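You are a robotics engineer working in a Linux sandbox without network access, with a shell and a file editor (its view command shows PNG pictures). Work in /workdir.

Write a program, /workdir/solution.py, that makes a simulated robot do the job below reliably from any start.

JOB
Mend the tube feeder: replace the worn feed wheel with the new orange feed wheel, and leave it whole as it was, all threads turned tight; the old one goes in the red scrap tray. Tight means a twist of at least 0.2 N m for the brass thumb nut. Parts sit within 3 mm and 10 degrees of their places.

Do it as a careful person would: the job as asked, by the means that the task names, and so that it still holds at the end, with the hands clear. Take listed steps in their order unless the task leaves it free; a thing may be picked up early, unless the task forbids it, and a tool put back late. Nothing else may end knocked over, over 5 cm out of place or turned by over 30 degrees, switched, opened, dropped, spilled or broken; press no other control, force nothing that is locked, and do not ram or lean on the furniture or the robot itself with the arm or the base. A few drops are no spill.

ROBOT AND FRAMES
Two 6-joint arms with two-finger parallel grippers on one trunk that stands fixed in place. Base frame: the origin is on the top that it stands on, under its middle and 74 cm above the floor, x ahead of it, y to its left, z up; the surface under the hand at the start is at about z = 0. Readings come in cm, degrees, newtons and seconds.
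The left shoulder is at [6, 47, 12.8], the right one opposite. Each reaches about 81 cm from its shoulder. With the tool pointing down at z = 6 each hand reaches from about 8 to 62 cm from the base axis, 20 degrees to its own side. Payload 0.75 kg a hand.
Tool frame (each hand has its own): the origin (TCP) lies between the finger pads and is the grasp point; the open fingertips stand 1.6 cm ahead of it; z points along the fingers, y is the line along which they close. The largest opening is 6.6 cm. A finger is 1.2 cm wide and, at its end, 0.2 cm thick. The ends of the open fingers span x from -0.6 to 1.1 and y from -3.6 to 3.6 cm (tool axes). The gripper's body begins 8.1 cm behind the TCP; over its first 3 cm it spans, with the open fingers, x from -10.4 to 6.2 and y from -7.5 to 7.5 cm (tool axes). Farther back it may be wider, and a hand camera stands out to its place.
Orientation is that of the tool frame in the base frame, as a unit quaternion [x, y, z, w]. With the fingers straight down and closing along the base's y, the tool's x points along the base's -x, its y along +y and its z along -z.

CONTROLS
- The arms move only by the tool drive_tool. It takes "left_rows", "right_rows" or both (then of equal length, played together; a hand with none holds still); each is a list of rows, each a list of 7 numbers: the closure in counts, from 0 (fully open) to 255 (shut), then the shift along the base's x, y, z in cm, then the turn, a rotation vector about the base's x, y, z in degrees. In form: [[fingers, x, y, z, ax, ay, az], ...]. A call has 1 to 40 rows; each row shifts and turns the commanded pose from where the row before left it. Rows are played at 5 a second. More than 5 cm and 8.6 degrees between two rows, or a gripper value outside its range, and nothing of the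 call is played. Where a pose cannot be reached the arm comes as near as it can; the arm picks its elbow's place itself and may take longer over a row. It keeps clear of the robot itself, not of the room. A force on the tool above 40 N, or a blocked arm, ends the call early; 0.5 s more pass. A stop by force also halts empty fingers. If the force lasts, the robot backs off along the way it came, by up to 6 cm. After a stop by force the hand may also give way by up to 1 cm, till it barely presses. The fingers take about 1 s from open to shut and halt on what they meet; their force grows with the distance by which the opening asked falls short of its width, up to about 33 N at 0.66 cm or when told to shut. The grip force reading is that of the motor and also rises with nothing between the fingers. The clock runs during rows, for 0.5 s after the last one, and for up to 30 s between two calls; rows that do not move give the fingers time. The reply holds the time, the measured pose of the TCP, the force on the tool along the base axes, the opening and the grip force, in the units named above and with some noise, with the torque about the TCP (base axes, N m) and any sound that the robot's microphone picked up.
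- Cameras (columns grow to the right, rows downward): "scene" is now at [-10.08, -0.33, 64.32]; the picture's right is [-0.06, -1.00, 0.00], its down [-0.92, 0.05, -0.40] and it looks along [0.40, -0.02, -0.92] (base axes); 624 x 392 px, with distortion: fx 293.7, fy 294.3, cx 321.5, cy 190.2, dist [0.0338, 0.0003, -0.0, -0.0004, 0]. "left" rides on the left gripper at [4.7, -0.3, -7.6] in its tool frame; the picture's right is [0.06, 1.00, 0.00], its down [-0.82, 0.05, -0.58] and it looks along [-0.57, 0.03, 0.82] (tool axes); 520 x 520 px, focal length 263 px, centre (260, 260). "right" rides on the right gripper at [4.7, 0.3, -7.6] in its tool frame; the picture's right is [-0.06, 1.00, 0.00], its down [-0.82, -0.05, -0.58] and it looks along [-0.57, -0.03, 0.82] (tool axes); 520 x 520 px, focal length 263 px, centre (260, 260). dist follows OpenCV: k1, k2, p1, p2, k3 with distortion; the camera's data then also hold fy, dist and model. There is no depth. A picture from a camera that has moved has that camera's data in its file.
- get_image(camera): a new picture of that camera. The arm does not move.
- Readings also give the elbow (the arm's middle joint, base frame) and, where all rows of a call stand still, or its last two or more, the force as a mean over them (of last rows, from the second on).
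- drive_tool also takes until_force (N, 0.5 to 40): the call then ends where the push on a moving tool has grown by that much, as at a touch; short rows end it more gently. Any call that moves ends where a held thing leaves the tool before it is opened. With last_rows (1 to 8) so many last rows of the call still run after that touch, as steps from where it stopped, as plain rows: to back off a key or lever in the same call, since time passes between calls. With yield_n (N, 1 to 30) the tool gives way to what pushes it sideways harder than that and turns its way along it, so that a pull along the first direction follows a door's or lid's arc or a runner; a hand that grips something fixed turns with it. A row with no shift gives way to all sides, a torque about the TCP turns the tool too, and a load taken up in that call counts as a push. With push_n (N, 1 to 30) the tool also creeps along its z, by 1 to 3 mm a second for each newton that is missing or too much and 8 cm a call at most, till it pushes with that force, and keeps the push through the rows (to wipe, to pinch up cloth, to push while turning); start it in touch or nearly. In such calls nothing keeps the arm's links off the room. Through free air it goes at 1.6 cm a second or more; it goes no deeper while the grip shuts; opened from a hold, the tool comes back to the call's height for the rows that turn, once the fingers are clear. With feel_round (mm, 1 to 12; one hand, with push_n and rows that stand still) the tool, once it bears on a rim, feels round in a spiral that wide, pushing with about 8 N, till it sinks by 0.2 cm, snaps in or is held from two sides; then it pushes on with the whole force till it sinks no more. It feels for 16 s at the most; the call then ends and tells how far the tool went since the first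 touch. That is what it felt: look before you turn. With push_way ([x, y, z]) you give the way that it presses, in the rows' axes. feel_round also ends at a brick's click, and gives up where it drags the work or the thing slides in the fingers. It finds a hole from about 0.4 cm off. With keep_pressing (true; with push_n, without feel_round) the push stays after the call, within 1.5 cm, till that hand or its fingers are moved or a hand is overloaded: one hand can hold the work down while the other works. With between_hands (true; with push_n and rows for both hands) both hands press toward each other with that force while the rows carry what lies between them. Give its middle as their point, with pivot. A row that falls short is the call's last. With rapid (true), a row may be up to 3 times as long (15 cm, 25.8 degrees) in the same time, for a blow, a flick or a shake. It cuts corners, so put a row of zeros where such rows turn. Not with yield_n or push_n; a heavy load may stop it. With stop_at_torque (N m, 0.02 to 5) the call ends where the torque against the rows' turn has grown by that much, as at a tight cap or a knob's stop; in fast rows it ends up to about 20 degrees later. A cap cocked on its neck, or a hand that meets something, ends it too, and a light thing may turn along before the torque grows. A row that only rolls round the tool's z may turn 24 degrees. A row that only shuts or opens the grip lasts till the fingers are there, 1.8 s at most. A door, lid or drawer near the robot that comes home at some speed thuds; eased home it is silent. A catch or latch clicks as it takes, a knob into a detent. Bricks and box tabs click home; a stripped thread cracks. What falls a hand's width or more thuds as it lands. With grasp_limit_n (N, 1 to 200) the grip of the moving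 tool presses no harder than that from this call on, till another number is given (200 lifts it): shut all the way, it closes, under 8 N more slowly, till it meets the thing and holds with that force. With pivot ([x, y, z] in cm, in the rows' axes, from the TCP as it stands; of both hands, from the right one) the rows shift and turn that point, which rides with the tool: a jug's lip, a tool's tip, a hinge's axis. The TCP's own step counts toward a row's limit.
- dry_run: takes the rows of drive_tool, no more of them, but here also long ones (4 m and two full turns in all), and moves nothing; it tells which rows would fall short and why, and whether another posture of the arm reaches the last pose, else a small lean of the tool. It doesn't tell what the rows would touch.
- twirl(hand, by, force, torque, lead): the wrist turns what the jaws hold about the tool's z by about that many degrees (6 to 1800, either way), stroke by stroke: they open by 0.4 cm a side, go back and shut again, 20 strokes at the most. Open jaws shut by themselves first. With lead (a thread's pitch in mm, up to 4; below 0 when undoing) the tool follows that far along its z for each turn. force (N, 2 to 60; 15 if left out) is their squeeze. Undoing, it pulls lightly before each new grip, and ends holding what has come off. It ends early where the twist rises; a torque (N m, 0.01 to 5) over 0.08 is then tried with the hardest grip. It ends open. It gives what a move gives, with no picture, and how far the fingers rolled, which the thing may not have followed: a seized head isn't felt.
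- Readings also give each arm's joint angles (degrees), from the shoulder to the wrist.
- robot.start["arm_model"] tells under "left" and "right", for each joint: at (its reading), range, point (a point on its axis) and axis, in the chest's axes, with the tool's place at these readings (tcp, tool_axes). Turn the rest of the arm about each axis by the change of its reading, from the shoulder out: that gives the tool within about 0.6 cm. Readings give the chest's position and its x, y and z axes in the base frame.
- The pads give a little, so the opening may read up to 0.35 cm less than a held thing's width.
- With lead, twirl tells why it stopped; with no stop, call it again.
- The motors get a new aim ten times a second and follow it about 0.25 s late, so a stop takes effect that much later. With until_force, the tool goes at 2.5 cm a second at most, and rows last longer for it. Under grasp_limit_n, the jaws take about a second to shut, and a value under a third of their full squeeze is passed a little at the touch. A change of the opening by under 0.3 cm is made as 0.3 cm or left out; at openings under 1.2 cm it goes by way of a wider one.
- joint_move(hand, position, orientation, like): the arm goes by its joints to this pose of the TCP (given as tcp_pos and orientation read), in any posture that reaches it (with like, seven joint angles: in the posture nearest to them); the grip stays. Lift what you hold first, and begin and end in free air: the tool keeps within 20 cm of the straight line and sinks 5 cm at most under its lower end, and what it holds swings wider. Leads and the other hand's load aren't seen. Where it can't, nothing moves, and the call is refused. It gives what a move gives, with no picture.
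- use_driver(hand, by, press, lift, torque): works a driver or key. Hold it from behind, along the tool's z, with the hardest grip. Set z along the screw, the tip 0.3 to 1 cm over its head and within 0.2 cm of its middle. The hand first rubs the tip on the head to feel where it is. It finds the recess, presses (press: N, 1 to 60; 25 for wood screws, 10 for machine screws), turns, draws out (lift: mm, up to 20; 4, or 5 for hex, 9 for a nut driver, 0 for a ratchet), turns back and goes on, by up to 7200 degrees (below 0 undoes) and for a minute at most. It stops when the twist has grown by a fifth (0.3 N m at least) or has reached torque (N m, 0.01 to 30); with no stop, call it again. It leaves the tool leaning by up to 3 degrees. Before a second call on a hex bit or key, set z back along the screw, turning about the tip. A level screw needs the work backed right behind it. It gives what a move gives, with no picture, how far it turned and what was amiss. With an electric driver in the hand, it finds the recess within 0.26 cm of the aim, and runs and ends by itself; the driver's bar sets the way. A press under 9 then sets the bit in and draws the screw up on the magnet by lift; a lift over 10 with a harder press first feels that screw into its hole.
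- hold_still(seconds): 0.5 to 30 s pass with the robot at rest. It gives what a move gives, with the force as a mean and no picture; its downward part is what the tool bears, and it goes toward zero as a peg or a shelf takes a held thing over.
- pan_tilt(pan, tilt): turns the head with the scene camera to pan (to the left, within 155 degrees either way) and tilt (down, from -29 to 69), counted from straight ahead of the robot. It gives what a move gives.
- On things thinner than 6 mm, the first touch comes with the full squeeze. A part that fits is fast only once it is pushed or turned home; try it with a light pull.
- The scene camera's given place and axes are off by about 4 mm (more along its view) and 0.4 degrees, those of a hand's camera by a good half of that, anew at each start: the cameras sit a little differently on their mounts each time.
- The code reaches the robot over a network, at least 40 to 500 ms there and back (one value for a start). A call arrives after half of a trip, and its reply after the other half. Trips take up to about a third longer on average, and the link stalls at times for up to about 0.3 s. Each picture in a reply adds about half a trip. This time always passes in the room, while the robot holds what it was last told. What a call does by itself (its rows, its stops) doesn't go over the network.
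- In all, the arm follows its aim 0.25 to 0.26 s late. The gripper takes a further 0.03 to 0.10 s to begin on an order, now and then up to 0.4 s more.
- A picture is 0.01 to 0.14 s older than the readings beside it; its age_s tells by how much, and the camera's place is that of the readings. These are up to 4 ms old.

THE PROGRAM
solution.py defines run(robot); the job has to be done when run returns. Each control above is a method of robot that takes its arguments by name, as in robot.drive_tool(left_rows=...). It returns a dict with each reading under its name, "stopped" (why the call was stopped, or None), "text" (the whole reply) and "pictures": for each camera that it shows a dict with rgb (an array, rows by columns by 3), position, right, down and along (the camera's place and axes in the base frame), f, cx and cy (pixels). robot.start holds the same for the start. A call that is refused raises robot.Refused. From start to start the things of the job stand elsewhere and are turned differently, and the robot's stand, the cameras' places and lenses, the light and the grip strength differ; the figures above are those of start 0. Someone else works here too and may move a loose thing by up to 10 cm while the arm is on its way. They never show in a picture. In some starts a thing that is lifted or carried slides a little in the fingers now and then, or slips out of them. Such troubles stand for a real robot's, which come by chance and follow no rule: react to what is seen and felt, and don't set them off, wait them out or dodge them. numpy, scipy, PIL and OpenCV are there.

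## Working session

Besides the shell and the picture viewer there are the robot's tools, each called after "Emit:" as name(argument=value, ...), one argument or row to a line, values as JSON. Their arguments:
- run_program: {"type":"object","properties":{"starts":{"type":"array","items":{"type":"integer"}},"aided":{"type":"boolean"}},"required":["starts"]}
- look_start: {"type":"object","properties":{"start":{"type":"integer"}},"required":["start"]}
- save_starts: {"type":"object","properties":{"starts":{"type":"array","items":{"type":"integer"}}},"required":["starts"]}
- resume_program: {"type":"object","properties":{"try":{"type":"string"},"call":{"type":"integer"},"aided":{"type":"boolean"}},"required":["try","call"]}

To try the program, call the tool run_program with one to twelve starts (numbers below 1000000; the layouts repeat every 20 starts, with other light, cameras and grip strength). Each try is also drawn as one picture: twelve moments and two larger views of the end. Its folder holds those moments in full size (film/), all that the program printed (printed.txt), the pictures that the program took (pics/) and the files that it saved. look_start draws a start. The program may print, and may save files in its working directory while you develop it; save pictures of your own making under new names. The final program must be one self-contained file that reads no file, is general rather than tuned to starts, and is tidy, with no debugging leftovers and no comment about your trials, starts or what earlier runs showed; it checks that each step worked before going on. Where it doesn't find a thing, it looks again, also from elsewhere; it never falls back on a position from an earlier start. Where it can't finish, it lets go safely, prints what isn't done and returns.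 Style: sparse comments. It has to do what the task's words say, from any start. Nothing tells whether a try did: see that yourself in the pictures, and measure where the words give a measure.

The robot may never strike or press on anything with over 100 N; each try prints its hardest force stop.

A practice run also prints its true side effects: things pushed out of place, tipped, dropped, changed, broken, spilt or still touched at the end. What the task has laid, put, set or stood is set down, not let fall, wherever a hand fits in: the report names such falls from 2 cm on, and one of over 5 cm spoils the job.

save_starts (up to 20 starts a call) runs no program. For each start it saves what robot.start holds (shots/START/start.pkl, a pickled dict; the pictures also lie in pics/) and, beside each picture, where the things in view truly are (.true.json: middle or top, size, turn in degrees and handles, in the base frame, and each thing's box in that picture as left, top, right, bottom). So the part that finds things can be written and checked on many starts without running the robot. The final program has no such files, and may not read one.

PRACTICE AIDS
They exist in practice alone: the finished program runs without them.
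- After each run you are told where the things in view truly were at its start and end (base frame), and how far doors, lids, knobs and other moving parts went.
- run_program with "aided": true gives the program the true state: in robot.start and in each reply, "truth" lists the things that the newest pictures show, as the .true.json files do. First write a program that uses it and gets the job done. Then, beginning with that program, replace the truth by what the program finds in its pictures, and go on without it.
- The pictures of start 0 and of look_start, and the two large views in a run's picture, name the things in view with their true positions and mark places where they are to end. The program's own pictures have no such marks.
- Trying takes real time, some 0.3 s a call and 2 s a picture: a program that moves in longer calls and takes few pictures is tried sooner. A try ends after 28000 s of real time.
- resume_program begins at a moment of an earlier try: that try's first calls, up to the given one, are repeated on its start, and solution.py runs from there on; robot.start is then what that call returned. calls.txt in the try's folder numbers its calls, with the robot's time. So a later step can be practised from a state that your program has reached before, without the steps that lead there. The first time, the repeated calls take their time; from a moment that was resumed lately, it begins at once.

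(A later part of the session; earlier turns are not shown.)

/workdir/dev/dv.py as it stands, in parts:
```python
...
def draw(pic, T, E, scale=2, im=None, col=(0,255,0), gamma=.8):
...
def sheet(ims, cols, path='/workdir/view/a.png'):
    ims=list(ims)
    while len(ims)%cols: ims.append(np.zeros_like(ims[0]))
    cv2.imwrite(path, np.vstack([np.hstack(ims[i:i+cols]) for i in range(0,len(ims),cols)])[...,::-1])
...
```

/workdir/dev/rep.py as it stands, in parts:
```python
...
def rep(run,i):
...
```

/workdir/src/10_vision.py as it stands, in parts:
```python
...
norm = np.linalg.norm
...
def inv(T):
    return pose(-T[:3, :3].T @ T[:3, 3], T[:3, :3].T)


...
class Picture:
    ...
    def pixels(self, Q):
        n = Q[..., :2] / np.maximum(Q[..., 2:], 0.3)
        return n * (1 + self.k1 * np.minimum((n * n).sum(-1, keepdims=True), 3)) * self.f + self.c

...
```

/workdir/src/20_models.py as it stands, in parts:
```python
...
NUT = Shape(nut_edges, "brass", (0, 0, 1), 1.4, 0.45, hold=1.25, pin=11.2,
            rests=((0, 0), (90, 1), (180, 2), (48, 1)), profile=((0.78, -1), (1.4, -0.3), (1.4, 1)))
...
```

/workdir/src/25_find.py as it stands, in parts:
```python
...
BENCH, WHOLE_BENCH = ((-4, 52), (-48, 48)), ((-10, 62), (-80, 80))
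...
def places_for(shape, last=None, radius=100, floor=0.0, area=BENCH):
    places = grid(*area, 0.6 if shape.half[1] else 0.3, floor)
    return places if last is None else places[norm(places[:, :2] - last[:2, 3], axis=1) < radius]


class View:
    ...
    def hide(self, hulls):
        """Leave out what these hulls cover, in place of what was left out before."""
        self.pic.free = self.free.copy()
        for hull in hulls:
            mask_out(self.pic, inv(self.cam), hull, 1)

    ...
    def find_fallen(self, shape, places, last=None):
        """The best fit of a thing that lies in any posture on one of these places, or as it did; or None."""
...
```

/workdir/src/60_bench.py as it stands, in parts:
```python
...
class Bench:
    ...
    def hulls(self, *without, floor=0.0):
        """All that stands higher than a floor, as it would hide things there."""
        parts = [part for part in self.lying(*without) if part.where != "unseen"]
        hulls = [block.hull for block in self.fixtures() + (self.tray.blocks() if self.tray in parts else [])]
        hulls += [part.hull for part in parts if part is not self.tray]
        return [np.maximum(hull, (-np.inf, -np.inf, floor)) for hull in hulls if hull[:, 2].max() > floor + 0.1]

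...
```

```bash
cd /workdir && cat src/70_job.py src/90_run.py dev/rec.py dev/t_drop.py dev/lg.sh dev/rep.py
```

```text
# ---------------------------------------------------------------- the job

PITCH, STROKE, NUT_GAP = 0.125, 150, 4.0
NUDGES = [(0, 0), (0, 0), (0.15, 0), (-0.15, 0), (0, 0.15), (0, -0.15)]


def askew(part):
    """Whether the part sits too badly in the fingers to be fitted."""
    if part.shape is NUT:
        return norm(part.held[:2, 3]) > 0.28 or lean_of(part.held) > 6
    return lean_of(part.held) > 28


class Job(Planner):
    def get_ready(self):
        for arm in self.arms:
            arm.glide(raised(arm.rest, max(arm.tool[2, 3] - arm.rest[2, 3], 1)), arm.rest)
        for pan, tilt in ((0, 63), (0, 52), (25, 60), (-25, 60)):
            self.robot.pan_tilt(pan=pan, tilt=tilt)
            if self.find_feeder():
                break
        else:
            raise Trouble("the feeder isn't to be seen")
        self.take_stock()
        for arm in self.arms:
            self.gauge(arm)
            self.park(arm)

    def gauge(self, arm):
        """Learn from the feeder how the arm's readings are off."""
        sure = 0
        for y, z, yaw in ((5, 19, 0), (4, 17, -50), (7, 21, 20), (2, 18, -90), (5, 23, 0)):
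            try:
                if arm.mount is None:
                    arm.picture()
                self.travel(arm, arm.within(upright(self.feeder[:3, 3] + (0, y * arm.sign, z), yaw * arm.sign)))
                sure += self.look(arm, wide=True)[1]
            except Trouble:
                say("gauge trouble")
                arm.glide(pose(-3 * X) @ spun(arm.rest, yaw + 40))
            if sure == 2:
                return
        raise Trouble(f"the {arm.side} camera doesn't show the feeder clearly")

    def mend(self):
        self.get_ready()
        *upper, worn, new = self.parts
        for part in upper:
            self.bring(part, "table")
        self.bring(worn, "tray")
        for part in [new] + upper[::-1]:
            self.bring(part, "feeder")
        self.park(*self.arms)

    def bring(self, part, where):
        troubles, troubled = 0, False
        for _ in range(24):
            if part.where == where or troubles > 12:
                break
            say("==== bring", part.name, part.where, "->", where, CLOCK())
            try:
                if troubled:
                    self.back_off()
                self.next_move(part, where)
                troubled = False
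            except Hopeless:
                raise
            except Trouble as trouble:
                print(f"Trying the {part.name} again: {trouble}")
                say("TROUBLE", trouble, TRUTH())
                troubles, troubled = troubles + 1, True
        if part.where != where:
            raise Hopeless(f"the {part.name} didn't get to its place")

    def next_move(self, part, where):
        self.park(*self.arms)
        self.take_stock()
        for arm in self.arms:
            if arm.part:
                return self.lay(arm, part, where)
        for thing in [self.tray] * (where == "tray") + [part]:
            if thing.where in ("unseen", "lost"):
                self.search(thing)
        if part.where != where:
            self.put(self.fetch(part, where), part, where)

    def back_off(self):
        """Get the hands clear after a step that failed."""
        for arm in self.arms:
            part = arm.part
            if part and not arm.grips(part.span):
                part.place, part.where, arm.part = level(arm.tool @ part.held), "lost", None
            elif part:
                over = gap_between(self.home(part), arm.tool @ part.held)
                if norm(over[:2]) < 1.5 and over[2] < entry(part) and lean_of(part.held) < 25:
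                    if arm.comes_up():
                        arm.glide(arm.within(raised(arm.tool, entry(part) - over[2] + 0.5)), step=0.5, free=False)
                    else:
                        self.let_go(arm, "pin")
            if not arm.part and arm.grip > 250:
                arm.jaws(min(arm.width + 1.5, 6.6))
            if arm.touches():
                arm.glide(arm.within(raised(arm.tool, 2)), step=0.8, free=False)

    # ------------------------------------------------------------ searching

    def glimpses(self, part):
        """Places where the head sees something of the part's colour."""
        view, found = self.scene(), []
        for places in self.floors(part.shape):
            view.hide(self.hulls(part, floor=places[0, 2]))
            fit = view.find_fallen(part.shape, places)
            if fit:
                found.append((view.merit(part.shape, fit), fit.pose[:3, 3]))
        view.hide(self.hulls(part))
        found += [(0, T[:3, 3]) for T in view.scan(part.shape, places_for(part.shape, area=WHOLE_BENCH))[:1]]
        return [point for _, point in sorted(found, key=lambda x: -x[0])]

    def leads(self, part):
        yield from self.glimpses(part)
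        if part.place is not None:
            yield level(part.place, DECK if clearance(part.place[None, :3, 3] * (1, 1, 0), feeder_blocks(self.feeder, self.good)) < 0 else 1)[:3, 3]
        yield from apply(self.feeder, [(3, 6, 6), (3, -6, 6), (-3, 6, 6), (-3, -6, 6), (9, 6, 1), (9, -11, 1), (0, 16, 1), (0, -16, 1)])
        self.park(*self.arms)
        for pan, tilt in ((0, 63), (55, 55), (-55, 55)):
            self.robot.pan_tilt(pan=pan, tilt=tilt)
            points = self.glimpses(part)
            self.robot.pan_tilt(pan=0, tilt=63)
            yield from points
            self.park(*self.arms)
        yield from np.array([(x, y, 1.0) for y in (12, 32, 55, -12, -32, -55) for x in (2, 22, 42)])

    def search(self, part):
        """Go with a hand's camera to wherever the thing may be."""
        visited = []
        for point in self.leads(part):
            if all(norm(point - other) > 2.5 for other in visited):
                visited.append(point)
                say("search", part.name, point, TRUTH())
                try:
                    arm, tool = self.choose_view(point)
                    self.park(*(other for other in self.arms if other is not arm))
                    arm.jaws(6.6)
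                    self.travel(arm, tool)
                except Trouble as trouble:
                    say("no view", trouble)
                    continue
                if self.sight(self.look(arm)[0], part):
                    return
        raise Hopeless(f"the {part.name} is nowhere to be seen")

    # ------------------------------------------------------------ taking

    def fetch(self, part, where):
        for _ in range(4):
            arm, held = self.choose_grasp(part, where)
            self.park(*(other for other in self.arms if other is not arm))
            arm.jaws(opening(part.shape, held))
            height, before = headroom(part, part.where), part.place
            self.travel(arm, raised(part.place, height) @ inv(held))
            self.spot(arm, part)
            if alike(before, part.place):
                break
        else:
            raise Trouble(f"the {part.name} doesn't stay put")
        before = part.place
        part.missed.append(before @ inv(held))
        for over in (height - 1 if height > 3 else height, 0.5):
            arm.settle(raised(part.place, over) @ inv(held), 0.15, 0.2)
            self.spot(arm, part)
            if not alike(before, part.place, 20):
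                raise Trouble(f"the {part.name} isn't as it was seen")
        if part.shape is NUT and part.where in ("feeder", "pin"):
            self.unscrew(arm, part)
        else:
            arm.settle(part.place @ inv(held), 0.08)
            held = inv(arm.tool) @ part.place
            held[1, 3] = 0
            arm.jaws(0)
            if not arm.grips(part.shape.span(held)):
                raise Trouble(f"the fingers missed the {part.name}")
        part.held, part.where, part.handled, part.missed, arm.part = held, "hand", True, [], part
        arm.glide(raised(part.place, max(height - part.place[2, 3] + before[2, 3], 1.5)) @ inv(held) if part.shape is not NUT
                  else arm.within(raised(arm.tool, height - 0.7)), step=0.6, free=False)
        self.look(arm)
        return arm

    def unscrew(self, arm, part):
        middle, part.where = arm.bearing(part.place[:3, 3]), "pin"
        for _ in range(16):
            arm.send(arm.jaw_rows(NUT_GAP) + arm.roll_rows(NUT_GAP, middle - STROKE - arm.yaw))
            arm.settle(upright(part.place[:3, 3] + NUT.hold * Z, arm.yaw), 0.15, 0.2)
            by = middle + STROKE - arm.yaw
            stopped = arm.send(arm.jaw_rows(0) + arm.roll_rows(0, by, PITCH * by / 360))
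            say("undo", arm.tool[:3, 3] - self.home(part)[:3, 3], arm.width, arm.twist)
            if stopped or not arm.grips(NUT.width):
                raise Trouble(f"the {part.name} doesn't turn")
            if arm.comes_up():
                return
            part.place = raised(part.place, PITCH * by / 360)
        raise Trouble(f"the {part.name} doesn't come off")

    # ------------------------------------------------------------ putting

    def put(self, arm, part, where):
        place = None if where == "table" or askew(part) else self.choose_placing(arm, part, where)
        if place is None:
            self.lay(arm, part, where)
        elif where == "tray":
            self.scrap(arm, part, place)
        elif part.shape is NUT:
            self.screw_on(arm, part)
        else:
            self.seat(arm, part, place)

    def let_go(self, arm, where):
        part = arm.part
        arm.relax()
        T = arm.tool @ part.held
        part.place, part.where, arm.part = part.shape.plain(T, T) if where == "astray" else level(T), where, None
        part.floor = TRAY_FLOOR if where == "tray" else 0.0
        arm.jaws(opening(part.shape, part.held))
        arm.glide(arm.within(raised(arm.tool, 3)), step=0.8)

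    def set_down(self, arm, part, place, where):
        arm.glide(raised(place, 1.2) @ inv(part.held), step=1.0)
        self.look(arm)
        left = arm.lower(place @ inv(part.held), beyond=1.2, step=0.3, force=5)
        if left > 0.8:
            self.bad_spots.append(Block(place, part.shape.half, 0.5, 1))
            arm.glide(raised(arm.tool, 2.5), step=0.8)
            raise Trouble(f"something is under the {part.name}")
        self.let_go(arm, where)

    def lay(self, arm, part, then):
        place = self.choose_spot(arm, part, then)
        self.travel(arm, raised(place, headroom(part, "table")) @ inv(part.held))
        ground = apply(level(place, 0), np.vstack([outline(part.shape.half, part.shape.radius + r, 0, 0.7) for r in (0, 1, 2)]))
        bare = self.look(arm)[0].mean("table", ground, 1.0, 0.15)
        say("bare", bare)
        if bare < 0.8:
            self.bad_spots.append(Block(place, part.shape.half, 0.5, 1))
            raise Trouble("the spot on the table is no longer free")
        self.set_down(arm, part, place, "table" if tilt_of(part.shape.plain(place, place)) < 15 else "astray")
        self.spot(arm, part)

    def scrap(self, arm, part, place):
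        for _ in range(3):
            self.travel(arm, raised(place, headroom(part, "tray")) @ inv(part.held))
            before = self.tray.place
            self.spot(arm, self.tray)
            place = self.choose_placing(arm, part, "tray")
            if place is None:
                break
            if apart(before, self.tray.place) < 1:
                self.set_down(arm, part, place, "tray")
                brown = self.look(arm)[0].mean("brown", apply(part.place, part.shape.face))
                say("in tray", brown)
                if brown < 0.3:
                    part.where = "lost"
                    raise Trouble(f"the {part.name} isn't in the tray")
                return
        raise Trouble("the tray has moved")

    def hover(self, arm, part, goal):
        """Bring the held part just over its pin; goal gives the tool's pose for a height over its home."""
        arm.settle(goal(entry(part) + 0.8), 0.15, 0.25)
        for _ in range(3):
            self.track(arm)
            if norm(gap_between(arm.tool, goal(entry(part) + 0.3))[:3] * (1, 1, 0.35)) < 0.08:
                return
            arm.settle(goal(entry(part) + 0.3), 0.05, 0.12)

    def seat(self, arm, part, place):
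        self.travel(arm, raised(place, headroom(part, "feeder")) @ inv(part.held))
        self.track(arm)
        for nudge in NUDGES:
            def goal(height=0.0, yaw=0.0):
                return pose((*nudge, height)) @ spun(place, yaw) @ inv(part.held)

            self.hover(arm, part, goal)
            left = arm.lower(goal())
            say("seat", part.name, nudge, round(left, 2))
            if part.shape is WHEEL and 0.8 < left < entry(part) - 1:
                for yaw in (8, -8, 16, -16, 24, -24, 32, -32):
                    arm.glide(goal(left - 0.3, yaw), step=0.3, free=False)
                    left = arm.lower(goal(0, yaw))
                    say("wiggle", yaw, round(left, 2))
                    if left < 0.8:
                        break
            self.track(arm)
            off = gap_between(self.home(part), arm.tool @ part.held)
            say("seated?", off)
            if off[2] < (0.9 if part.shape is WHEEL else 0.35) and norm(off[:2]) < 0.4:
                self.let_go(arm, "pin")
                return self.check_seat(arm, part)
            arm.glide(goal(entry(part) + 0.8), step=0.5, free=False)
        raise Trouble(f"the {part.name} doesn't go onto its pin")

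    def check_seat(self, arm, part):
        home = spun(self.home(part), yaw_of(part.place) - yaw_of(self.feeder))
        fit = self.track(arm).locate(part.shape, home, (0.2, 0.2, 0.4, 1, 1, 3), 0.2)
        off = gap_between(home, fit.pose)
        say("check", part.name, round(fit.share, 2), int(fit.count), off)
        if fit.share < 0.25 or norm(off[:2]) > 0.35 or not -0.5 < off[2] < 0.25:
            raise Trouble(f"the {part.name} doesn't sit right")
        part.place, part.where = home, "feeder"

    def screw_on(self, arm, part):
        home = self.home(part)
        middle = arm.bearing(home[:3, 3])
        for k, nudge in enumerate(NUDGES):
            def goal(height):
                T = upright(home[:3, 3] + (*nudge, height - NUT.half[2]), middle + (90, 140)[k % 2])
                return T @ pose(-apply(part.held, -NUT.half))

            if k == 0:
                self.travel(arm, goal(headroom(part, "feeder")))
                self.track(arm)
            self.hover(arm, part, goal)
            if askew(part):
                raise Trouble(f"the {part.name} has slid in the fingers")
            left = arm.lower(goal(0.7), beyond=0.9, step=0.2, force=8)
            say("on stud", nudge, round(left, 2), arm.push)
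            arm.send(arm.roll_rows(0, middle - STROKE - arm.yaw, -0.1))
            say("turned", arm.tool[:3, 3] - home[:3, 3], arm.push, arm.twist)
            if not arm.comes_up():
                break
            arm.glide(arm.within(raised(arm.tool, 1)), step=0.5)
        else:
            raise Trouble(f"the {part.name} doesn't catch its thread")
        part.place, part.where, arm.part = raised(home, 0.65), "pin", None
        for _ in range(16):
            arm.send(arm.jaw_rows(NUT_GAP) + arm.roll_rows(NUT_GAP, middle + STROKE - arm.yaw))
            arm.settle(upright(part.place[:3, 3] + NUT.hold * Z, arm.yaw), 0.15, 0.2)
            yaw = arm.yaw
            stopped = arm.send(arm.jaw_rows(0) + arm.roll_rows(0, middle - STROKE - yaw, -0.1), stop_at_torque=0.1)
            say("do up", arm.tool[:3, 3] - home[:3, 3], round(yaw - arm.yaw), arm.width, arm.twist)
            if not arm.grips(NUT.width):
                raise Trouble(f"the fingers missed the {part.name}")
            part.place = raised(part.place, max(PITCH * (arm.yaw - yaw) / 360, home[2, 3] - part.place[2, 3]))
            if stopped and self.tighten(arm, part, middle):
                arm.glide(arm.within(raised(arm.tool, 2.5)), step=0.8)
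                return self.check_seat(arm, part)
        raise Trouble(f"the {part.name} doesn't get tight")

    def tighten(self, arm, part, middle):
        """Short hard strokes, till the nut stands a twist well over 0.2 N m beyond the wrist's own friction."""
        twists = []
        for stroke in range(12):
            arm.send(arm.jaw_rows(NUT_GAP) + arm.roll_rows(NUT_GAP, middle + 48 - arm.yaw))
            if stroke % 4 == 0:
                self.track(arm)
            arm.settle(upright(self.home(part)[:3, 3] + 1.05 * Z, arm.yaw), 0.1)
            arm.send(arm.roll_rows(NUT_GAP, -8))
            friction = np.clip(arm.twist, 0.03, 0.12)
            try:
                arm.send(arm.jaw_rows(0) * 2 + arm.roll_rows(0, -8) * 5)
            except Slipped:
                continue
            twists.append(arm.twist - friction)
            if len(twists) == 2 and max(twists) < 0.13 or len(twists) >= 6 and np.mean(twists[-5:]) > 0.25:
                break
        say("tighten", friction, np.array(twists))
        arm.jaws(NUT_GAP)
        return len(twists) >= 6 and np.mean(twists[-5:]) > 0.22

    def give_up(self):
        """Set down what a hand still holds, and get the hands clear."""
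        for attempt in range(4):
            try:
                self.back_off()
                for arm in self.arms:
                    if arm.part and attempt < 2:
                        self.lay(arm, arm.part, "table")
                    elif arm.part:
                        arm.lower(raised(arm.tool, -arm.part.shape.foot(arm.tool @ arm.part.held)), force=5)
                        self.let_go(arm, "astray")
                return self.park(*self.arms)
            except (Trouble, self.robot.Refused):
                continue

    def report(self):
        for part in self.parts:
            wanted = "tray" if part.shape is WORN else "feeder"
            if part.where != wanted or not part.handled:
                print(f"Not done: the {part.name} is not {'in the tray' if wanted == 'tray' else 'refitted'}.")


def run(robot):
    robot = REC(robot)
    job = Job(robot)
    try:
        job.mend()
        print("The feeder is mended.")
    except (Trouble, robot.Refused) as trouble:
        print(f"Stopped: {trouble}.")
        if job.parts:
            job.give_up()
        job.report()


import pickle, time, traceback
_R=[None]
class REC:
    def __init__(self, robot):
        self._r=robot; self.start=robot.start; self.Refused=robot.Refused; self.log=[]; self.f=open('log.txt','w'); self.truth=robot.start.get('truth'); _R[0]=self; self.t=0; self.t0=time.time(); self.pics=0
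    def __getattr__(self,name):
        fn=getattr(self._r,name)
        def call(**k):
            o=fn(**k); self.log.append((name,k,{a:b for a,b in o.items() if a!='pictures'},{c:{a:b for a,b in p.items() if a!='rgb'} for c,p in o.get('pictures',{}).items()}))
            self.t=o.get('time_s',self.t)
            if name=='get_image': self.truth=o.get('truth'); self.pics+=1
            if o.get('stopped'): say(name,'STOPPED',o['stopped'])
            if name=='drive_tool':
                x=' | '.join(l for l in o['text'].split('\n') if not l.startswith(('left_','right_','chest','head','time_s','truth'))).split('left joints allow')[0].split('right joints allow')[0]
                if any(w in x for w in ('sound','heard','thud','click','crack','short','reach','slid','slip')): say('TEXT',x[:400])
            return o
        return call
def say(*a):
    r=_R[0]
    with np.printoptions(precision=2,suppress=True,linewidth=250): print(f'[{len(r.log)} p{r.pics-1}]',*a,file=r.f,flush=True)
def TRUTH():
    return ' '.join('%s%s/%s/%s'%({'orange feed wheel':'O','worn feed wheel':'W','bearing bridge':'B','brass thumb nut':'N','black spacer':'S','red scrap tray':'T'}[t['name']],str(t['centre']).replace(' ',''),round(t['yaw']),t['tilt']) for t in _R[0].truth or [] if t['name'] not in ('leaflet','scrap'))
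def CLOCK(): return f'robot {_R[0].t:.0f}s real {time.time()-_R[0].t0:.0f}s'
_run=run
_spot=Bench.look
def _look(self,arm,wide=False):
    out=_spot(self,arm,wide); _R[0].__dict__.setdefault('views',{})[_R[0].pics-1]=dict(side=arm.side,mount=arm.mount,tool=arm.tool,width=arm.width,feeder=self.feeder,leaflet=self.leaflet,head=self.head,held=arm.part and arm.part.name,parts=[(p.name,p.where,p.place,p.held) for p in self.parts+[self.tray]])
    return out
Bench.look=_look
def run(robot):
    try: _run(robot)
    except Exception: say(traceback.format_exc()); print(traceback.format_exc())
    finally:
        say('END',CLOCK()); pickle.dump((_R[0].log,_R[0].__dict__.get('views')),open('log.pkl','wb'))


import random
RND = random.Random(); PLAN = dict(part=None, left=None); P_DROP = 0.55
_send = Arm.send
def send(self, rows, free=False, **k):
    part = self.part
    if part is None or part.where != "hand":
        if PLAN['part'] is not None and PLAN['arm'] is self: PLAN['part'] = None
        return _send(self, rows, free, **k)
    if PLAN['part'] is not part:
        n = part.__dict__.setdefault('drops', 0)
        PLAN.update(part=part, arm=self, left=RND.randrange(2, 40) if RND.random() < P_DROP and n < 2 else None)
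    moving = any(abs(v) > 1e-6 for r in rows for v in r[1:4])
    if PLAN['left'] is None or not moving or any(r[0] < 250 for r in rows):
        return _send(self, rows, free, **k)
    if PLAN['left'] >= len(rows):
        PLAN['left'] -= len(rows)
        return _send(self, rows, free, **k)
    n = PLAN['left']; PLAN['left'] = None; part.drops += 1
    c = counts(part.span + 0.6)
    _send(self, rows[:n] + [[c, *r[1:]] for r in rows[n:n + 3]] + [[c, 0, 0, 0, 0, 0, 0]] * 2)
    say("DROP", part.name, "at", (self.tool @ part.held)[:3, 3], "feeder", FEED[0].feeder[:2, 3])
    _send(self, self.jaw_rows(0) * 2)
    raise Slipped("test drop")
Arm.send = send
FEED = []
def mend(self):
    FEED.append(self)
    RND.seed(SEED + int(1000 * self.robot.start['left_tcp_pos'][0] + 100000 * self.robot.start['right_tcp_pos'][1]))
    self.get_ready()
    *upper, worn, new = self.parts
    gone = []
    for part, where in [(p, "table") for p in upper] + [(worn, "tray")] + [(p, "feeder") for p in [new] + upper[::-1]]:
        if part in gone or part.shape is NUT and where == "feeder" and upper[2] in gone:
            continue
        try:
            self.bring(part, where)
        except Hopeless as e:
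            say("HOPELESS", e, TRUTH()); print("HOPELESS", e)
            gone.append(part); self.give_up()
            if part.where != "lost": return
    self.park(*self.arms)
Job.mend = mend
SEED = 1
#!/bin/bash
# lg.sh RUN from-pattern-count lines : compact log after the first DROP
grep -v "pull\|  find\|stock\|lower\|look \|on pin\|undo\|do up\|travel\|TEXT\|\] held\|\] bare\|\] spot" /workdir/runs/$1/log.txt | awk -v n=${2:-1} '/DROP|left the tool/{c++} c>=n' | sed -E 's/ [OBNSWT]\[.*//; s/np.float64//g; s/ robot [0-9]+s real.*//' | cut -c1-${4:-150} | head -${3:-25}
# rebuild a Job from a recorded view; rep(run,i) -> (job, arm, view)
exec(open('/workdir/dev/tray1.py').read().split("if __name__")[0])
class Fake:
    class Refused(Exception): pass
    def __init__(s,st): s.start=st
    def dry_run(s,**k): return {'text':'every row is in reach'}
_L={}
def rep(run,i):
    get=_L.setdefault(run,load(run)); pic,v,o=get(i); k=i
    while v is None: k-=1; v=get(k)[1]
    j=Job(Fake(pickle.load(open(f'/workdir/shots/{int(run.split("start")[1])%20}/start.pkl','rb'))))
    j.feeder=v['feeder']; j.good=-SHAFT; j.parts=whole_feeder(j.good); j.parts.append(Part("new wheel",WHEEL,j.parts[-1].home)); j.leaflet=v.get('leaflet'); j.head=v.get('head',pose())
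    for p,(n,w,pl,h) in zip(j.parts+[j.tray],v['parts']): p.where,p.place,p.held,p.handled=w,pl,h,h is not None
    for a in j.arms: a.mount=v['mount']
    arm=[a for a in j.arms if a.side==v['side']][0]
    j.truth=o.get('truth')
    if k!=i: return j,None,View(pic,pic.given@j.head)
    mask_fingers(pic,v['mount'],v['width'])
    return j,arm,View(pic,v['tool']@v['mount'])
```

```bash
cd /workdir && ls runs | tail -8; grep tighten runs/015_start23/log.txt | cut -c1-200; for s in 22 24 25; do echo "== $s"; dev/lg.sh 015_start$s 1 30 170; done
```

```text
014_start30
014_start33
015_start22
015_start23
015_start24
015_start25
015_start26
015_start28
[604 p105] tighten 0.060623663374948907 [0.32 0.5  0.35 0.35 0.39 0.39]
[688 p116] tighten 0.03 [0.38 0.38 0.31 0.33 0.36 0.36]
== 22
[85 p13] DROP left thumb nut at [24.01  8.27  2.08] feeder [12.84  0.34]
[86 p13] TROUBLE test drop
[86 p13] ==== bring left thumb nut hand -> table
[91 p15]   fallen brass 0.0 0.52/0.54/70/90 0.51/0.54/68/90 0.45/0.49/60/90 0.57/0.58/72/95 0.52/0.55/68/94 0.52/0.55/66/90 [20.15  9.43  1.39]
[91 p15]   fallen brass 5.0 0.51/0.55/65/89 0.50/0.53/66/90 0.43/0.51/62/89 0.54/0.57/69/85 0.51/0.53/68/90 0.48/0.54/67/84 [17.45  8.43  6.45]
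[91 p15] search left thumb nut [20.15  9.43  1.39]
[96 p16]   fallen brass 0.0 0.54/0.56/68/48 0.38/0.43/52/47 0.36/0.40/57/90 0.65/0.65/80/49 0.64/0.64/79/49 0.41/0.44/64/96 [20.45  9.33  1.01]
[96 p16] note left thumb nut astray 0.0 [20.37  9.21  0.73] -46 50
[98 p16] grasp left thumb nut left 15.3 yaw -52 lean 20 tool lean 30
[102 p17]   fallen brass 0.0 0.61/0.63/72/49 0.56/0.59/67/48 0.56/0.59/67/48 0.61/0.63/73/49 0.61/0.63/73/49 0.61/0.63/72/49 [20.49  9.47  1.13]
[102 p17] note left thumb nut astray 0.0 [20.49  9.47  1.13] -46 50
[104 p18]   fallen brass 0.0 0.57/0.59/68/49 0.53/0.57/64/48 0.53/0.57/64/48 0.58/0.60/69/49 0.58/0.60/69/49 0.58/0.60/69/49 [20.48  9.48  1.13]
[104 p18] note left thumb nut astray 0.0 [20.48  9.48  1.13] -46 50
[108 p19]   fallen brass 0.0 0.54/0.58/65/50 0.44/0.50/54/48 0.44/0.49/54/48 0.66/0.67/76/52 0.68/0.68/78/52 0.66/0.67/76/52 [20.49  9.48  1.18]
[108 p19] note left thumb nut astray 0.0 [20.5   9.48  1.2 ] -47 53
[115 p20] lay spot left thumb nut 2.9 [26. 10.  1.] tilt 0 yaw -55 lean 19
[121 p22] DROP left thumb nut at [25.89 10.1   1.68] feeder [12.84  0.34]
[122 p22] TROUBLE test drop
[122 p22] ==== bring left thumb nut hand -> table
[126 p23] lay spot left thumb nut 3.4 [26. 28.  1.] tilt 0 yaw -40 lean 18
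[137 p26] note left thumb nut table 0.0 [25.18 28.47  1.09] -30 0
[137 p26] ==== bring right thumb nut feeder -> table
[141 p27] grasp right thumb nut right 1.9 yaw 0 lean 0 tool lean 0
[198 p31] lay spot right thumb nut 1.9 [ 24. -14.   1.] tilt 0 yaw 60 lean 3
[202 p32] DROP right thumb nut at [ 24.03 -14.03   2.18] feeder [12.84  0.34]
[203 p32] TROUBLE test drop
[203 p32] ==== bring right thumb nut hand -> table
[208 p34]   fallen brass 0.0 0.91/0.86/95/47 0.87/0.83/92/0 0.82/0.74/113/179 1.04/0.96/105/29 0.96/0.90/99/13 0.80/0.73/111/175 [ 21.   -17.54   1.26]
[208 p34] search right thumb nut [ 20.82 -17.43   1.07]
[213 p35]   fallen brass 0.0 0.77/0.71/107/179 0.40/0.47/48/48 0.40/0.46/50/0 0.77/0.70/107/177 0.42/0.48/50/49 0.48/0.53/58/6 [ 20.89 -17.42   0.92]
== 24
[161 p20] DROP right thumb nut at [21.75 -3.91 14.85] feeder [23.05  5.53]
[162 p20] TROUBLE test drop
[162 p20] ==== bring right thumb nut hand -> table
[167 p22]   fallen brass 0.0 0.86/0.82/91/0 0.81/0.73/112/179 0.80/0.76/93/47 0.98/0.91/101/15 0.87/0.77/119/170 0.80/0.76/93/47 [ 11.88 -21.76   0.97]
[167 p22] search right thumb nut [ 12.13 -22.01   0.91]
[172 p23]   fallen brass 0.0 0.68/0.64/98/179 0.39/0.45/49/0 0.36/0.42/46/48 0.69/0.65/99/177 0.41/0.47/51/12 0.60/0.64/63/30 [ 12.11 -22.28   1.09]
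[172 p23] note right thumb nut astray 0.0 [ 12.11 -22.28   1.09] -156 180
[173 p23] grasp right thumb nut right 40.3 yaw 94 lean 140 tool lean 40
[177 p24]   fallen brass 0.0 0.89/0.80/113/179 0.89/0.80/113/179 0.67/0.69/70/0 0.90/0.81/115/177 0.90/0.81/114/177 0.75/0.76/76/2 [ 12.08 -22.26   1.07]
[177 p24] note right thumb nut astray 0.0 [ 12.08 -22.26   1.07] -156 180
[179 p25]   fallen brass 0.0 0.91/0.82/115/179 0.90/0.81/114/179 0.65/0.68/68/0 0.92/0.82/116/178 0.92/0.82/114/178 0.77/0.78/78/2 [ 12.09 -22.28   1.07]
[179 p25] note right thumb nut astray 0.0 [ 12.09 -22.28   1.07] -156 180
[181 p26]   fallen brass 0.0 0.82/0.75/106/179 0.81/0.74/106/179 0.53/0.58/59/0 0.82/0.75/107/179 0.81/0.74/106/179 0.68/0.70/70/6 [ 12.06 -22.29   0.97]
[181 p26] note right thumb nut astray 0.0 [ 12.06 -22.29   0.97] -156 180
[186 p27] lay spot right thumb nut 22.3 [ 12.   -16.     1.32] tilt 90 yaw 89 lean 50
[188 p27] DROP right thumb nut at [ 12.02 -16.62   5.79] feeder [23.05  5.53]
[189 p27] TROUBLE test drop
[189 p27] ==== bring right thumb nut hand -> table
[194 p29]   fallen brass 0.0 0.61/0.63/70/47 0.58/0.61/68/0 0.57/0.60/67/47 0.61/0.63/70/44 0.65/0.67/73/12 0.62/0.64/70/40 [ 13.24 -19.13   1.27]
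[194 p29] search right thumb nut [ 13.24 -19.13   1.27]
[199 p30]   fallen brass 0.0 0.30/0.37/39/0 0.28/0.33/47/90 0.26/0.45/57/48 0.33/0.39/43/3 0.29/0.34/48/97 0.35/0.51/66/54 [ 12.65 -19.01   0.92]
[199 p30] search right thumb nut [ 11.94 -16.7    1.  ]
[204 p31]   fallen brass 0.0 0.36/0.42/46/0 0.33/0.39/47/48 0.29/0.35/43/48 0.36/0.43/45/1 0.68/0.67/84/55 0.67/0.66/83/55 [ 12.66 -19.07   0.94]
[204 p31] note right thumb nut astray 0.0 [ 12.64 -19.16   0.78] 79 55
[206 p31] grasp right thumb nut right 10.9 yaw 79 lean 50 tool lean 5
[210 p32]   fallen brass 0.0 0.64/0.64/79/54 0.36/0.41/50/48 0.29/0.33/47/89 0.65/0.65/80/54 0.65/0.65/80/54 0.30/0.35/49/88 [ 12.56 -19.37   1.16]
[210 p32] note right thumb nut astray 0.0 [ 12.56 -19.37   1.16] 78 55
[214 p33]   fallen brass 0.0 0.60/0.61/75/54 0.32/0.38/46/48 0.29/0.36/38/0 0.61/0.61/76/54 0.60/0.61/76/54 0.30/0.37/39/3 [ 12.51 -19.46   1.25]
[214 p33] note right thumb nut astray 0.0 [ 12.51 -19.46   1.25] 79 55
[216 p34]   fallen brass 0.0 0.32/0.41/51/54 0.20/0.27/29/0 0.19/0.26/32/48 0.32/0.40/50/55 0.22/0.29/31/2 0.35/0.40/50/55 [ 12.51 -19.5    1.33]
== 25
[178 p20] DROP right thumb nut at [ 26.12 -13.18  13.81] feeder [27.96 -4.62]
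[179 p20] TROUBLE test drop
[179 p20] ==== bring right thumb nut hand -> table
[184 p22]   fallen brass 0.0 0.73/0.67/104/179 0.65/0.66/73/0 0.62/0.63/79/89 0.75/0.69/106/176 0.65/0.66/74/1 0.65/0.65/81/89 [ -4.91 -33.61   0.96]
[184 p22] search right thumb nut [ -4.91 -33.61   0.96]
[190 p23]   fallen brass 0.0 0.84/0.75/115/179 0.49/0.54/58/0 0.39/0.44/53/47 0.86/0.77/117/177 0.70/0.70/77/2 0.39/0.44/53/45 [ -5.39 -33.14   0.9 ]
[190 p23] note right thumb nut astray 0.0 [ -5.39 -33.14   0.9 ] -166 180
[191 p23] grasp right thumb nut right 40.3 yaw 134 lean 140 tool lean 40
[195 p24]   fallen brass 0.0 0.93/0.83/118/179 0.93/0.83/118/179 0.67/0.70/70/0 0.95/0.84/119/177 0.95/0.84/119/177 0.77/0.78/75/2 [ -5.41 -33.21   0.98]
[195 p24] note right thumb nut astray 0.0 [ -5.41 -33.21   0.98] -166 180
[197 p25]   fallen brass 0.0 0.93/0.83/116/179 0.92/0.82/116/179 0.64/0.68/67/0 0.93/0.83/117/179 0.93/0.83/117/179 0.79/0.79/77/2 [ -5.41 -33.24   0.96]
[197 p25] note right thumb nut astray 0.0 [ -5.41 -33.24   0.96] -166 180
[199 p26]   fallen brass 0.0 0.86/0.78/111/179 0.86/0.78/110/179 0.55/0.60/60/0 0.85/0.77/109/179 0.85/0.77/109/179 0.59/0.63/62/2 [ -5.35 -33.19   0.98]
[199 p26] note right thumb nut astray 0.0 [ -5.35 -33.19   0.98] -166 180
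[206 p27] lay spot right thumb nut 23.8 [  2.   -20.     1.36] tilt 90 yaw 134 lean 51
[221 p30]   fallen brass 0.0 0.70/0.65/98/90 0.70/0.65/98/90 0.66/0.68/73/90 0.70/0.66/99/90 0.70/0.66/99/90 0.67/0.68/73/89 [  1.71 -19.96   1.23]
[221 p30] note right thumb nut astray 0.0 [  1.71 -19.96   1.23] 135 90
[221 p30] ==== bring right thumb nut astray -> table
[225 p31] grasp right thumb nut right 15.4 yaw 135 lean 50 tool lean 40
[229 p32]   fallen brass 0.0 0.32/0.37/47/90 0.32/0.37/47/90 0.32/0.37/47/90 0.43/0.47/60/94 0.43/0.47/60/94 0.43/0.47/59/94 [  1.61 -19.92   1.26]
[229 p32] note right thumb nut astray 0.0 [  1.65 -19.93   0.93] 134 95
[233 p33]   fallen brass 0.0 0.36/0.47/59/89 0.35/0.46/58/89 0.28/0.35/39/48 0.38/0.49/61/89 0.38/0.49/61/89 0.24/0.31/33/43 [  1.58 -19.9    1.2 ]
[233 p33]   fallen brass 0.0 0.36/0.47/59/89 0.35/0.46/58/89 0.28/0.35/39/48 0.38/0.49/61/89 0.38/0.49/61/89 0.24/0.31/33/43 [  1.58 -19.9    1.2 ]
[233 p33] TROUBLE the right thumb nut isn't where it was seen
[233 p33] ==== bring right thumb nut lost -> table
[233 p33] TROUBLE the right arm finds no clear way
[233 p33] ==== bring right thumb nut lost -> table
[233 p33] TROUBLE the right arm finds no clear way
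[233 p33] ==== bring right thumb nut lost -> table
[233 p33] TROUBLE the right arm finds no clear way
```

```bash
cd /workdir && cat dev/fall1.py dev/f2.py dev/dv.py dev/show.py dev/tray1.py | cut -c1-260
```

```text
exec(open('/workdir/dev/tray1.py').read().split("if __name__")[0])
import time
get=load('011_start31'); out=[]
for i in (93,94,95,97):
    pic,v,o=get(i); mask_fingers(pic,v['mount'],v['width'])
    view=View(pic,v['tool']@v['mount'])
    view.hide(b.hull for b in feeder_blocks(v['feeder'],-2.3))
    t=[t for t in o['truth'] if 'nut' in t['name'] and t['tilt']>100][0]
    t0=time.time(); fit=view.find_fallen(NUT,places_for(NUT,pose(t['centre']),3))
    print(t['centre'],time.time()-t0)
    T=inv(view.cam)@fit.pose; im=draw(pic,T,nut_edges(inv(T)[:3,3]),5); u,w=(pic.pixels(T[:3,3])*5).astype(int); out.append(im[w-250:w+250,u-250:u+250][::-1,::-1])
sheet(out[1:3],2)
exec(open('/workdir/dev/rep.py').read())
out=[]
for run,i in (('015_start28',39),):
    j,arm,view=rep(run,i); part=j.parts[3]; view.hide(j.hulls(part))
    m=COLOURS['black'](*view.tones)
    u,v=view.pic.pixels(apply(inv(view.cam),(17.9,24.57,1))).astype(int); print(u,v,view.tones[:,v-8:v+9:4,u-8:u+9:8].reshape(3,-1))
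    out+=[view.pic.rgb[::-1,::-1],np.dstack([m*255,m*255,view.pic.free*90]).astype(np.uint8)[::-1,::-1]]
sheet([cv2.resize(o,None,fx=.8,fy=.8) for o in out],2)
j,arm,view=rep('015_start22',49); part=j.parts[1]; part.where='astray'
for a in j.arms: a.q=a.joints_for(a.rest,a.q)[0]; a.aim=a.tool
arm,held=j.choose_grasp(part,'table'); goal=raised(part.place,4.5)@inv(held); arm.width=4.3
print([ (round(float(clearance(apply(T,hand_points(4.3)),j.blocks())),1), arm.joints_for(T,arm.q)) for T in (goal,raised(goal,10),raised(goal,20))], arm.chain.limits.T)
try: j.travel(arm,goal)
except Exception as e: print(repr(e))
import glob, pickle, sys, json
VERB=[True]
def say(*a):
    if VERB[0]: print(*a)
def TRUTH(): return ''
def CLOCK(): return ''
for f in sorted(glob.glob('/workdir/src/[0-7]*.py')): exec(compile(open(f).read(), f, 'exec'))
np.set_printoptions(precision=2, suppress=True, linewidth=170)
def draw(pic, T, E, scale=2, im=None, col=(0,255,0), gamma=.8):
    if im is None:
        im=cv2.resize((255*(pic.rgb/255.)**gamma).astype(np.uint8),None,fx=scale,fy=scale,interpolation=cv2.INTER_CUBIC)
    E,uv,n=project_edges(pic,T,E)
    if len(E)==0: return im
    off,st=match_edges(pic,E,uv,n,.7)
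    for p,o,s in zip(uv,off,st):
        q=np.rint((p+.5)*scale-.5).astype(int)
        c=col if s>.3 and abs(o)<.8 else (255,0,255)
        cv2.rectangle(im,(q[0],q[1]),(q[0]+1,q[1]+1),c,-1)
    return im
def sheet(ims, cols, path='/workdir/view/a.png'):
    ims=list(ims)
    while len(ims)%cols: ims.append(np.zeros_like(ims[0]))
    cv2.imwrite(path, np.vstack([np.hstack(ims[i:i+cols]) for i in range(0,len(ims),cols)])[...,::-1])
def tool_of(o,side): return pose(o[side+'_tcp_pos'],Rotation.from_quat(o[side+'_orientation']).as_matrix())
import sys,glob,cv2,numpy as np
run=sys.argv[1]; sel=sys.argv[2]; cols=int(sys.argv[3]) if len(sys.argv)>3 else 3
crop=eval(sys.argv[4]) if len(sys.argv)>4 else (0,520,0,520,1)
fs=[f for f in sorted(glob.glob(f'/workdir/runs/{run}/pics/*.png'),key=lambda f:int(f.split('/')[-1].split('_')[0])) if not f.split('/')[-1].startswith('000')]
print(len(fs)); idx=eval(sel); ims=[]
for i in idx:
    im=cv2.imread(fs[i])
    if 'scene' in fs[i]: im=cv2.resize(im[:,116:508],(520,520))
    else: im=im[::-1,::-1]
    im=im[crop[0]:crop[1],crop[2]:crop[3]]; im=cv2.resize((255*(im/255.)**.8).astype(np.uint8),None,fx=crop[4],fy=crop[4],interpolation=cv2.INTER_CUBIC if crop[4]>1 else cv2.INTER_AREA)
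    cv2.putText(im,f'{i}:'+fs[i].split('/')[-1][:-4],(4,16),0,.5,(0,255,255)); ims.append(im)
while len(ims)%cols: ims.append(0*ims[0])
cv2.imwrite('/workdir/view/a.png',np.vstack([np.hstack(ims[i:i+cols]) for i in range(0,len(ims),cols)]))
exec(open('/workdir/dev/dv.py').read())
def load(run):
    log,views=pickle.load(open(f'/workdir/runs/{run}/log.pkl','rb'))
    fs=[f for f in sorted(glob.glob(f'/workdir/runs/{run}/pics/*.png'),key=lambda f:int(f.split('/')[-1].split('_')[0])) if not f.split('/')[-1].startswith('000')]
    ims=[l for l in log if l[0]=='get_image']
    def get(i):
        n,k,o,p=ims[i]; d=dict(p[k['camera']]); d['rgb']=cv2.imread(fs[i])[...,::-1]
        return Picture(d),views.get(i),o
    return get
if __name__=='__main__':
  out=[]
  for run,idx in (('010_start1',(45,46,47)),('010_start18',(53,54,55))):
    get=load(run)
    for i in idx:
        pic,v,o=get(i); mask_fingers(pic,v['mount'],v['width'])
        t=[t for t in o['truth'] if t['name']=='red scrap tray'][0]; 
        if i==idx[0]: print(t)
        for n,w,pl,h in v['parts']:
            if n==v['held']: mask_out(pic,inv(v['mount'])@h,WORN.hull,3)
        view=View(pic,v['tool']@v['mount'])
        T=pose(t['centre'])
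        fit=view.fit(tray_edges,T,(1,1,.25,1,1,10),(14,10,7,4,2.5,1.5,1,.7))
        print(i,fit.share,fit.count,gap_between(T,fit.pose))
        out.append(draw(pic,inv(view.cam)@fit.pose,tray_edges(None),1))
  sheet(out,3)
```

```bash
cd /workdir && cat > dev/f3.py <<'E'
exec(open('/workdir/dev/rep.py').read())
out=[]
for run,i in eval(sys.argv[1]):
    j,arm,view=rep(run,i); part=j.parts[int(sys.argv[2]) if len(sys.argv)>2 else 1]; view.hide(j.hulls(part))
    t=[t for t in j.truth if ('nut' in t['name'] if part.shape is NUT else True) and norm(np.array(t['centre'][:2])-part.place[:2,3])<3]
    print(i,[(x['centre'],x['tilt'],x['yaw']) for x in t])
    fit=view.find_fallen(part.shape,places_for(part.shape,part.place,3,0,WHOLE_BENCH),part.place)
    T=inv(view.cam)@(fit.pose if fit else part.place); s=4
    im=draw(view.pic,T,part.shape.edges(inv(T)[:3,3]),s); u,w=(view.pic.pixels(T[:3,3])*s).astype(int)
    im=np.pad(im,((200,200),(200,200),(0,0))); out.append(im[w:w+400,u:u+400][::-1,::-1])
sheet(out,3)
E
python3 dev/f3.py "[('015_start24',32),('015_start24',33),('015_start24',34),('015_start25',30),('015_start25',32),('015_start25',33)]"
```

```text
32 [([12.4, -19.7, 1.2], 53, -128.0)]
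  fallen brass 0.0 0.64/0.64/79/54 0.36/0.41/50/48 0.29/0.33/47/89 0.65/0.65/80/54 0.65/0.65/80/54 0.30/0.35/49/88 [ 12.56 -19.37   1.16]
33 [([12.4, -19.7, 1.2], 53, -128.0)]
  fallen brass 0.0 0.60/0.61/75/54 0.32/0.38/46/48 0.29/0.36/38/0 0.61/0.61/76/54 0.60/0.61/76/54 0.30/0.37/39/3 [ 12.51 -19.46   1.25]
34 [([12.4, -19.7, 1.2], 53, -128.0)]
  fallen brass 0.0 0.32/0.41/51/54 0.20/0.27/29/0 0.19/0.26/32/48 0.32/0.40/50/55 0.22/0.29/31/2 0.35/0.40/50/55 [ 12.51 -19.5    1.33]
30 [([1.9, -20.4, 1.4], 90, -136.0)]
  fallen brass 0.0 0.70/0.65/98/90 0.69/0.65/97/90 0.69/0.65/97/90 0.70/0.66/99/90 0.70/0.66/99/90 0.70/0.66/99/90 [  1.7  -19.95   1.23]
32 [([1.9, -20.4, 1.4], 90, -136.0)]
  fallen brass 0.0 0.32/0.37/47/90 0.32/0.37/47/90 0.32/0.37/47/90 0.43/0.47/60/94 0.43/0.47/60/94 0.43/0.47/59/94 [  1.61 -19.92   1.26]
33 [([1.9, -20.4, 1.4], 90, -136.0)]
  fallen brass 0.0 0.36/0.47/59/89 0.35/0.46/58/89 0.28/0.35/39/48 0.38/0.49/61/89 0.38/0.49/61/89 0.24/0.31/33/43 [  1.58 -19.9    1.2 ]
```

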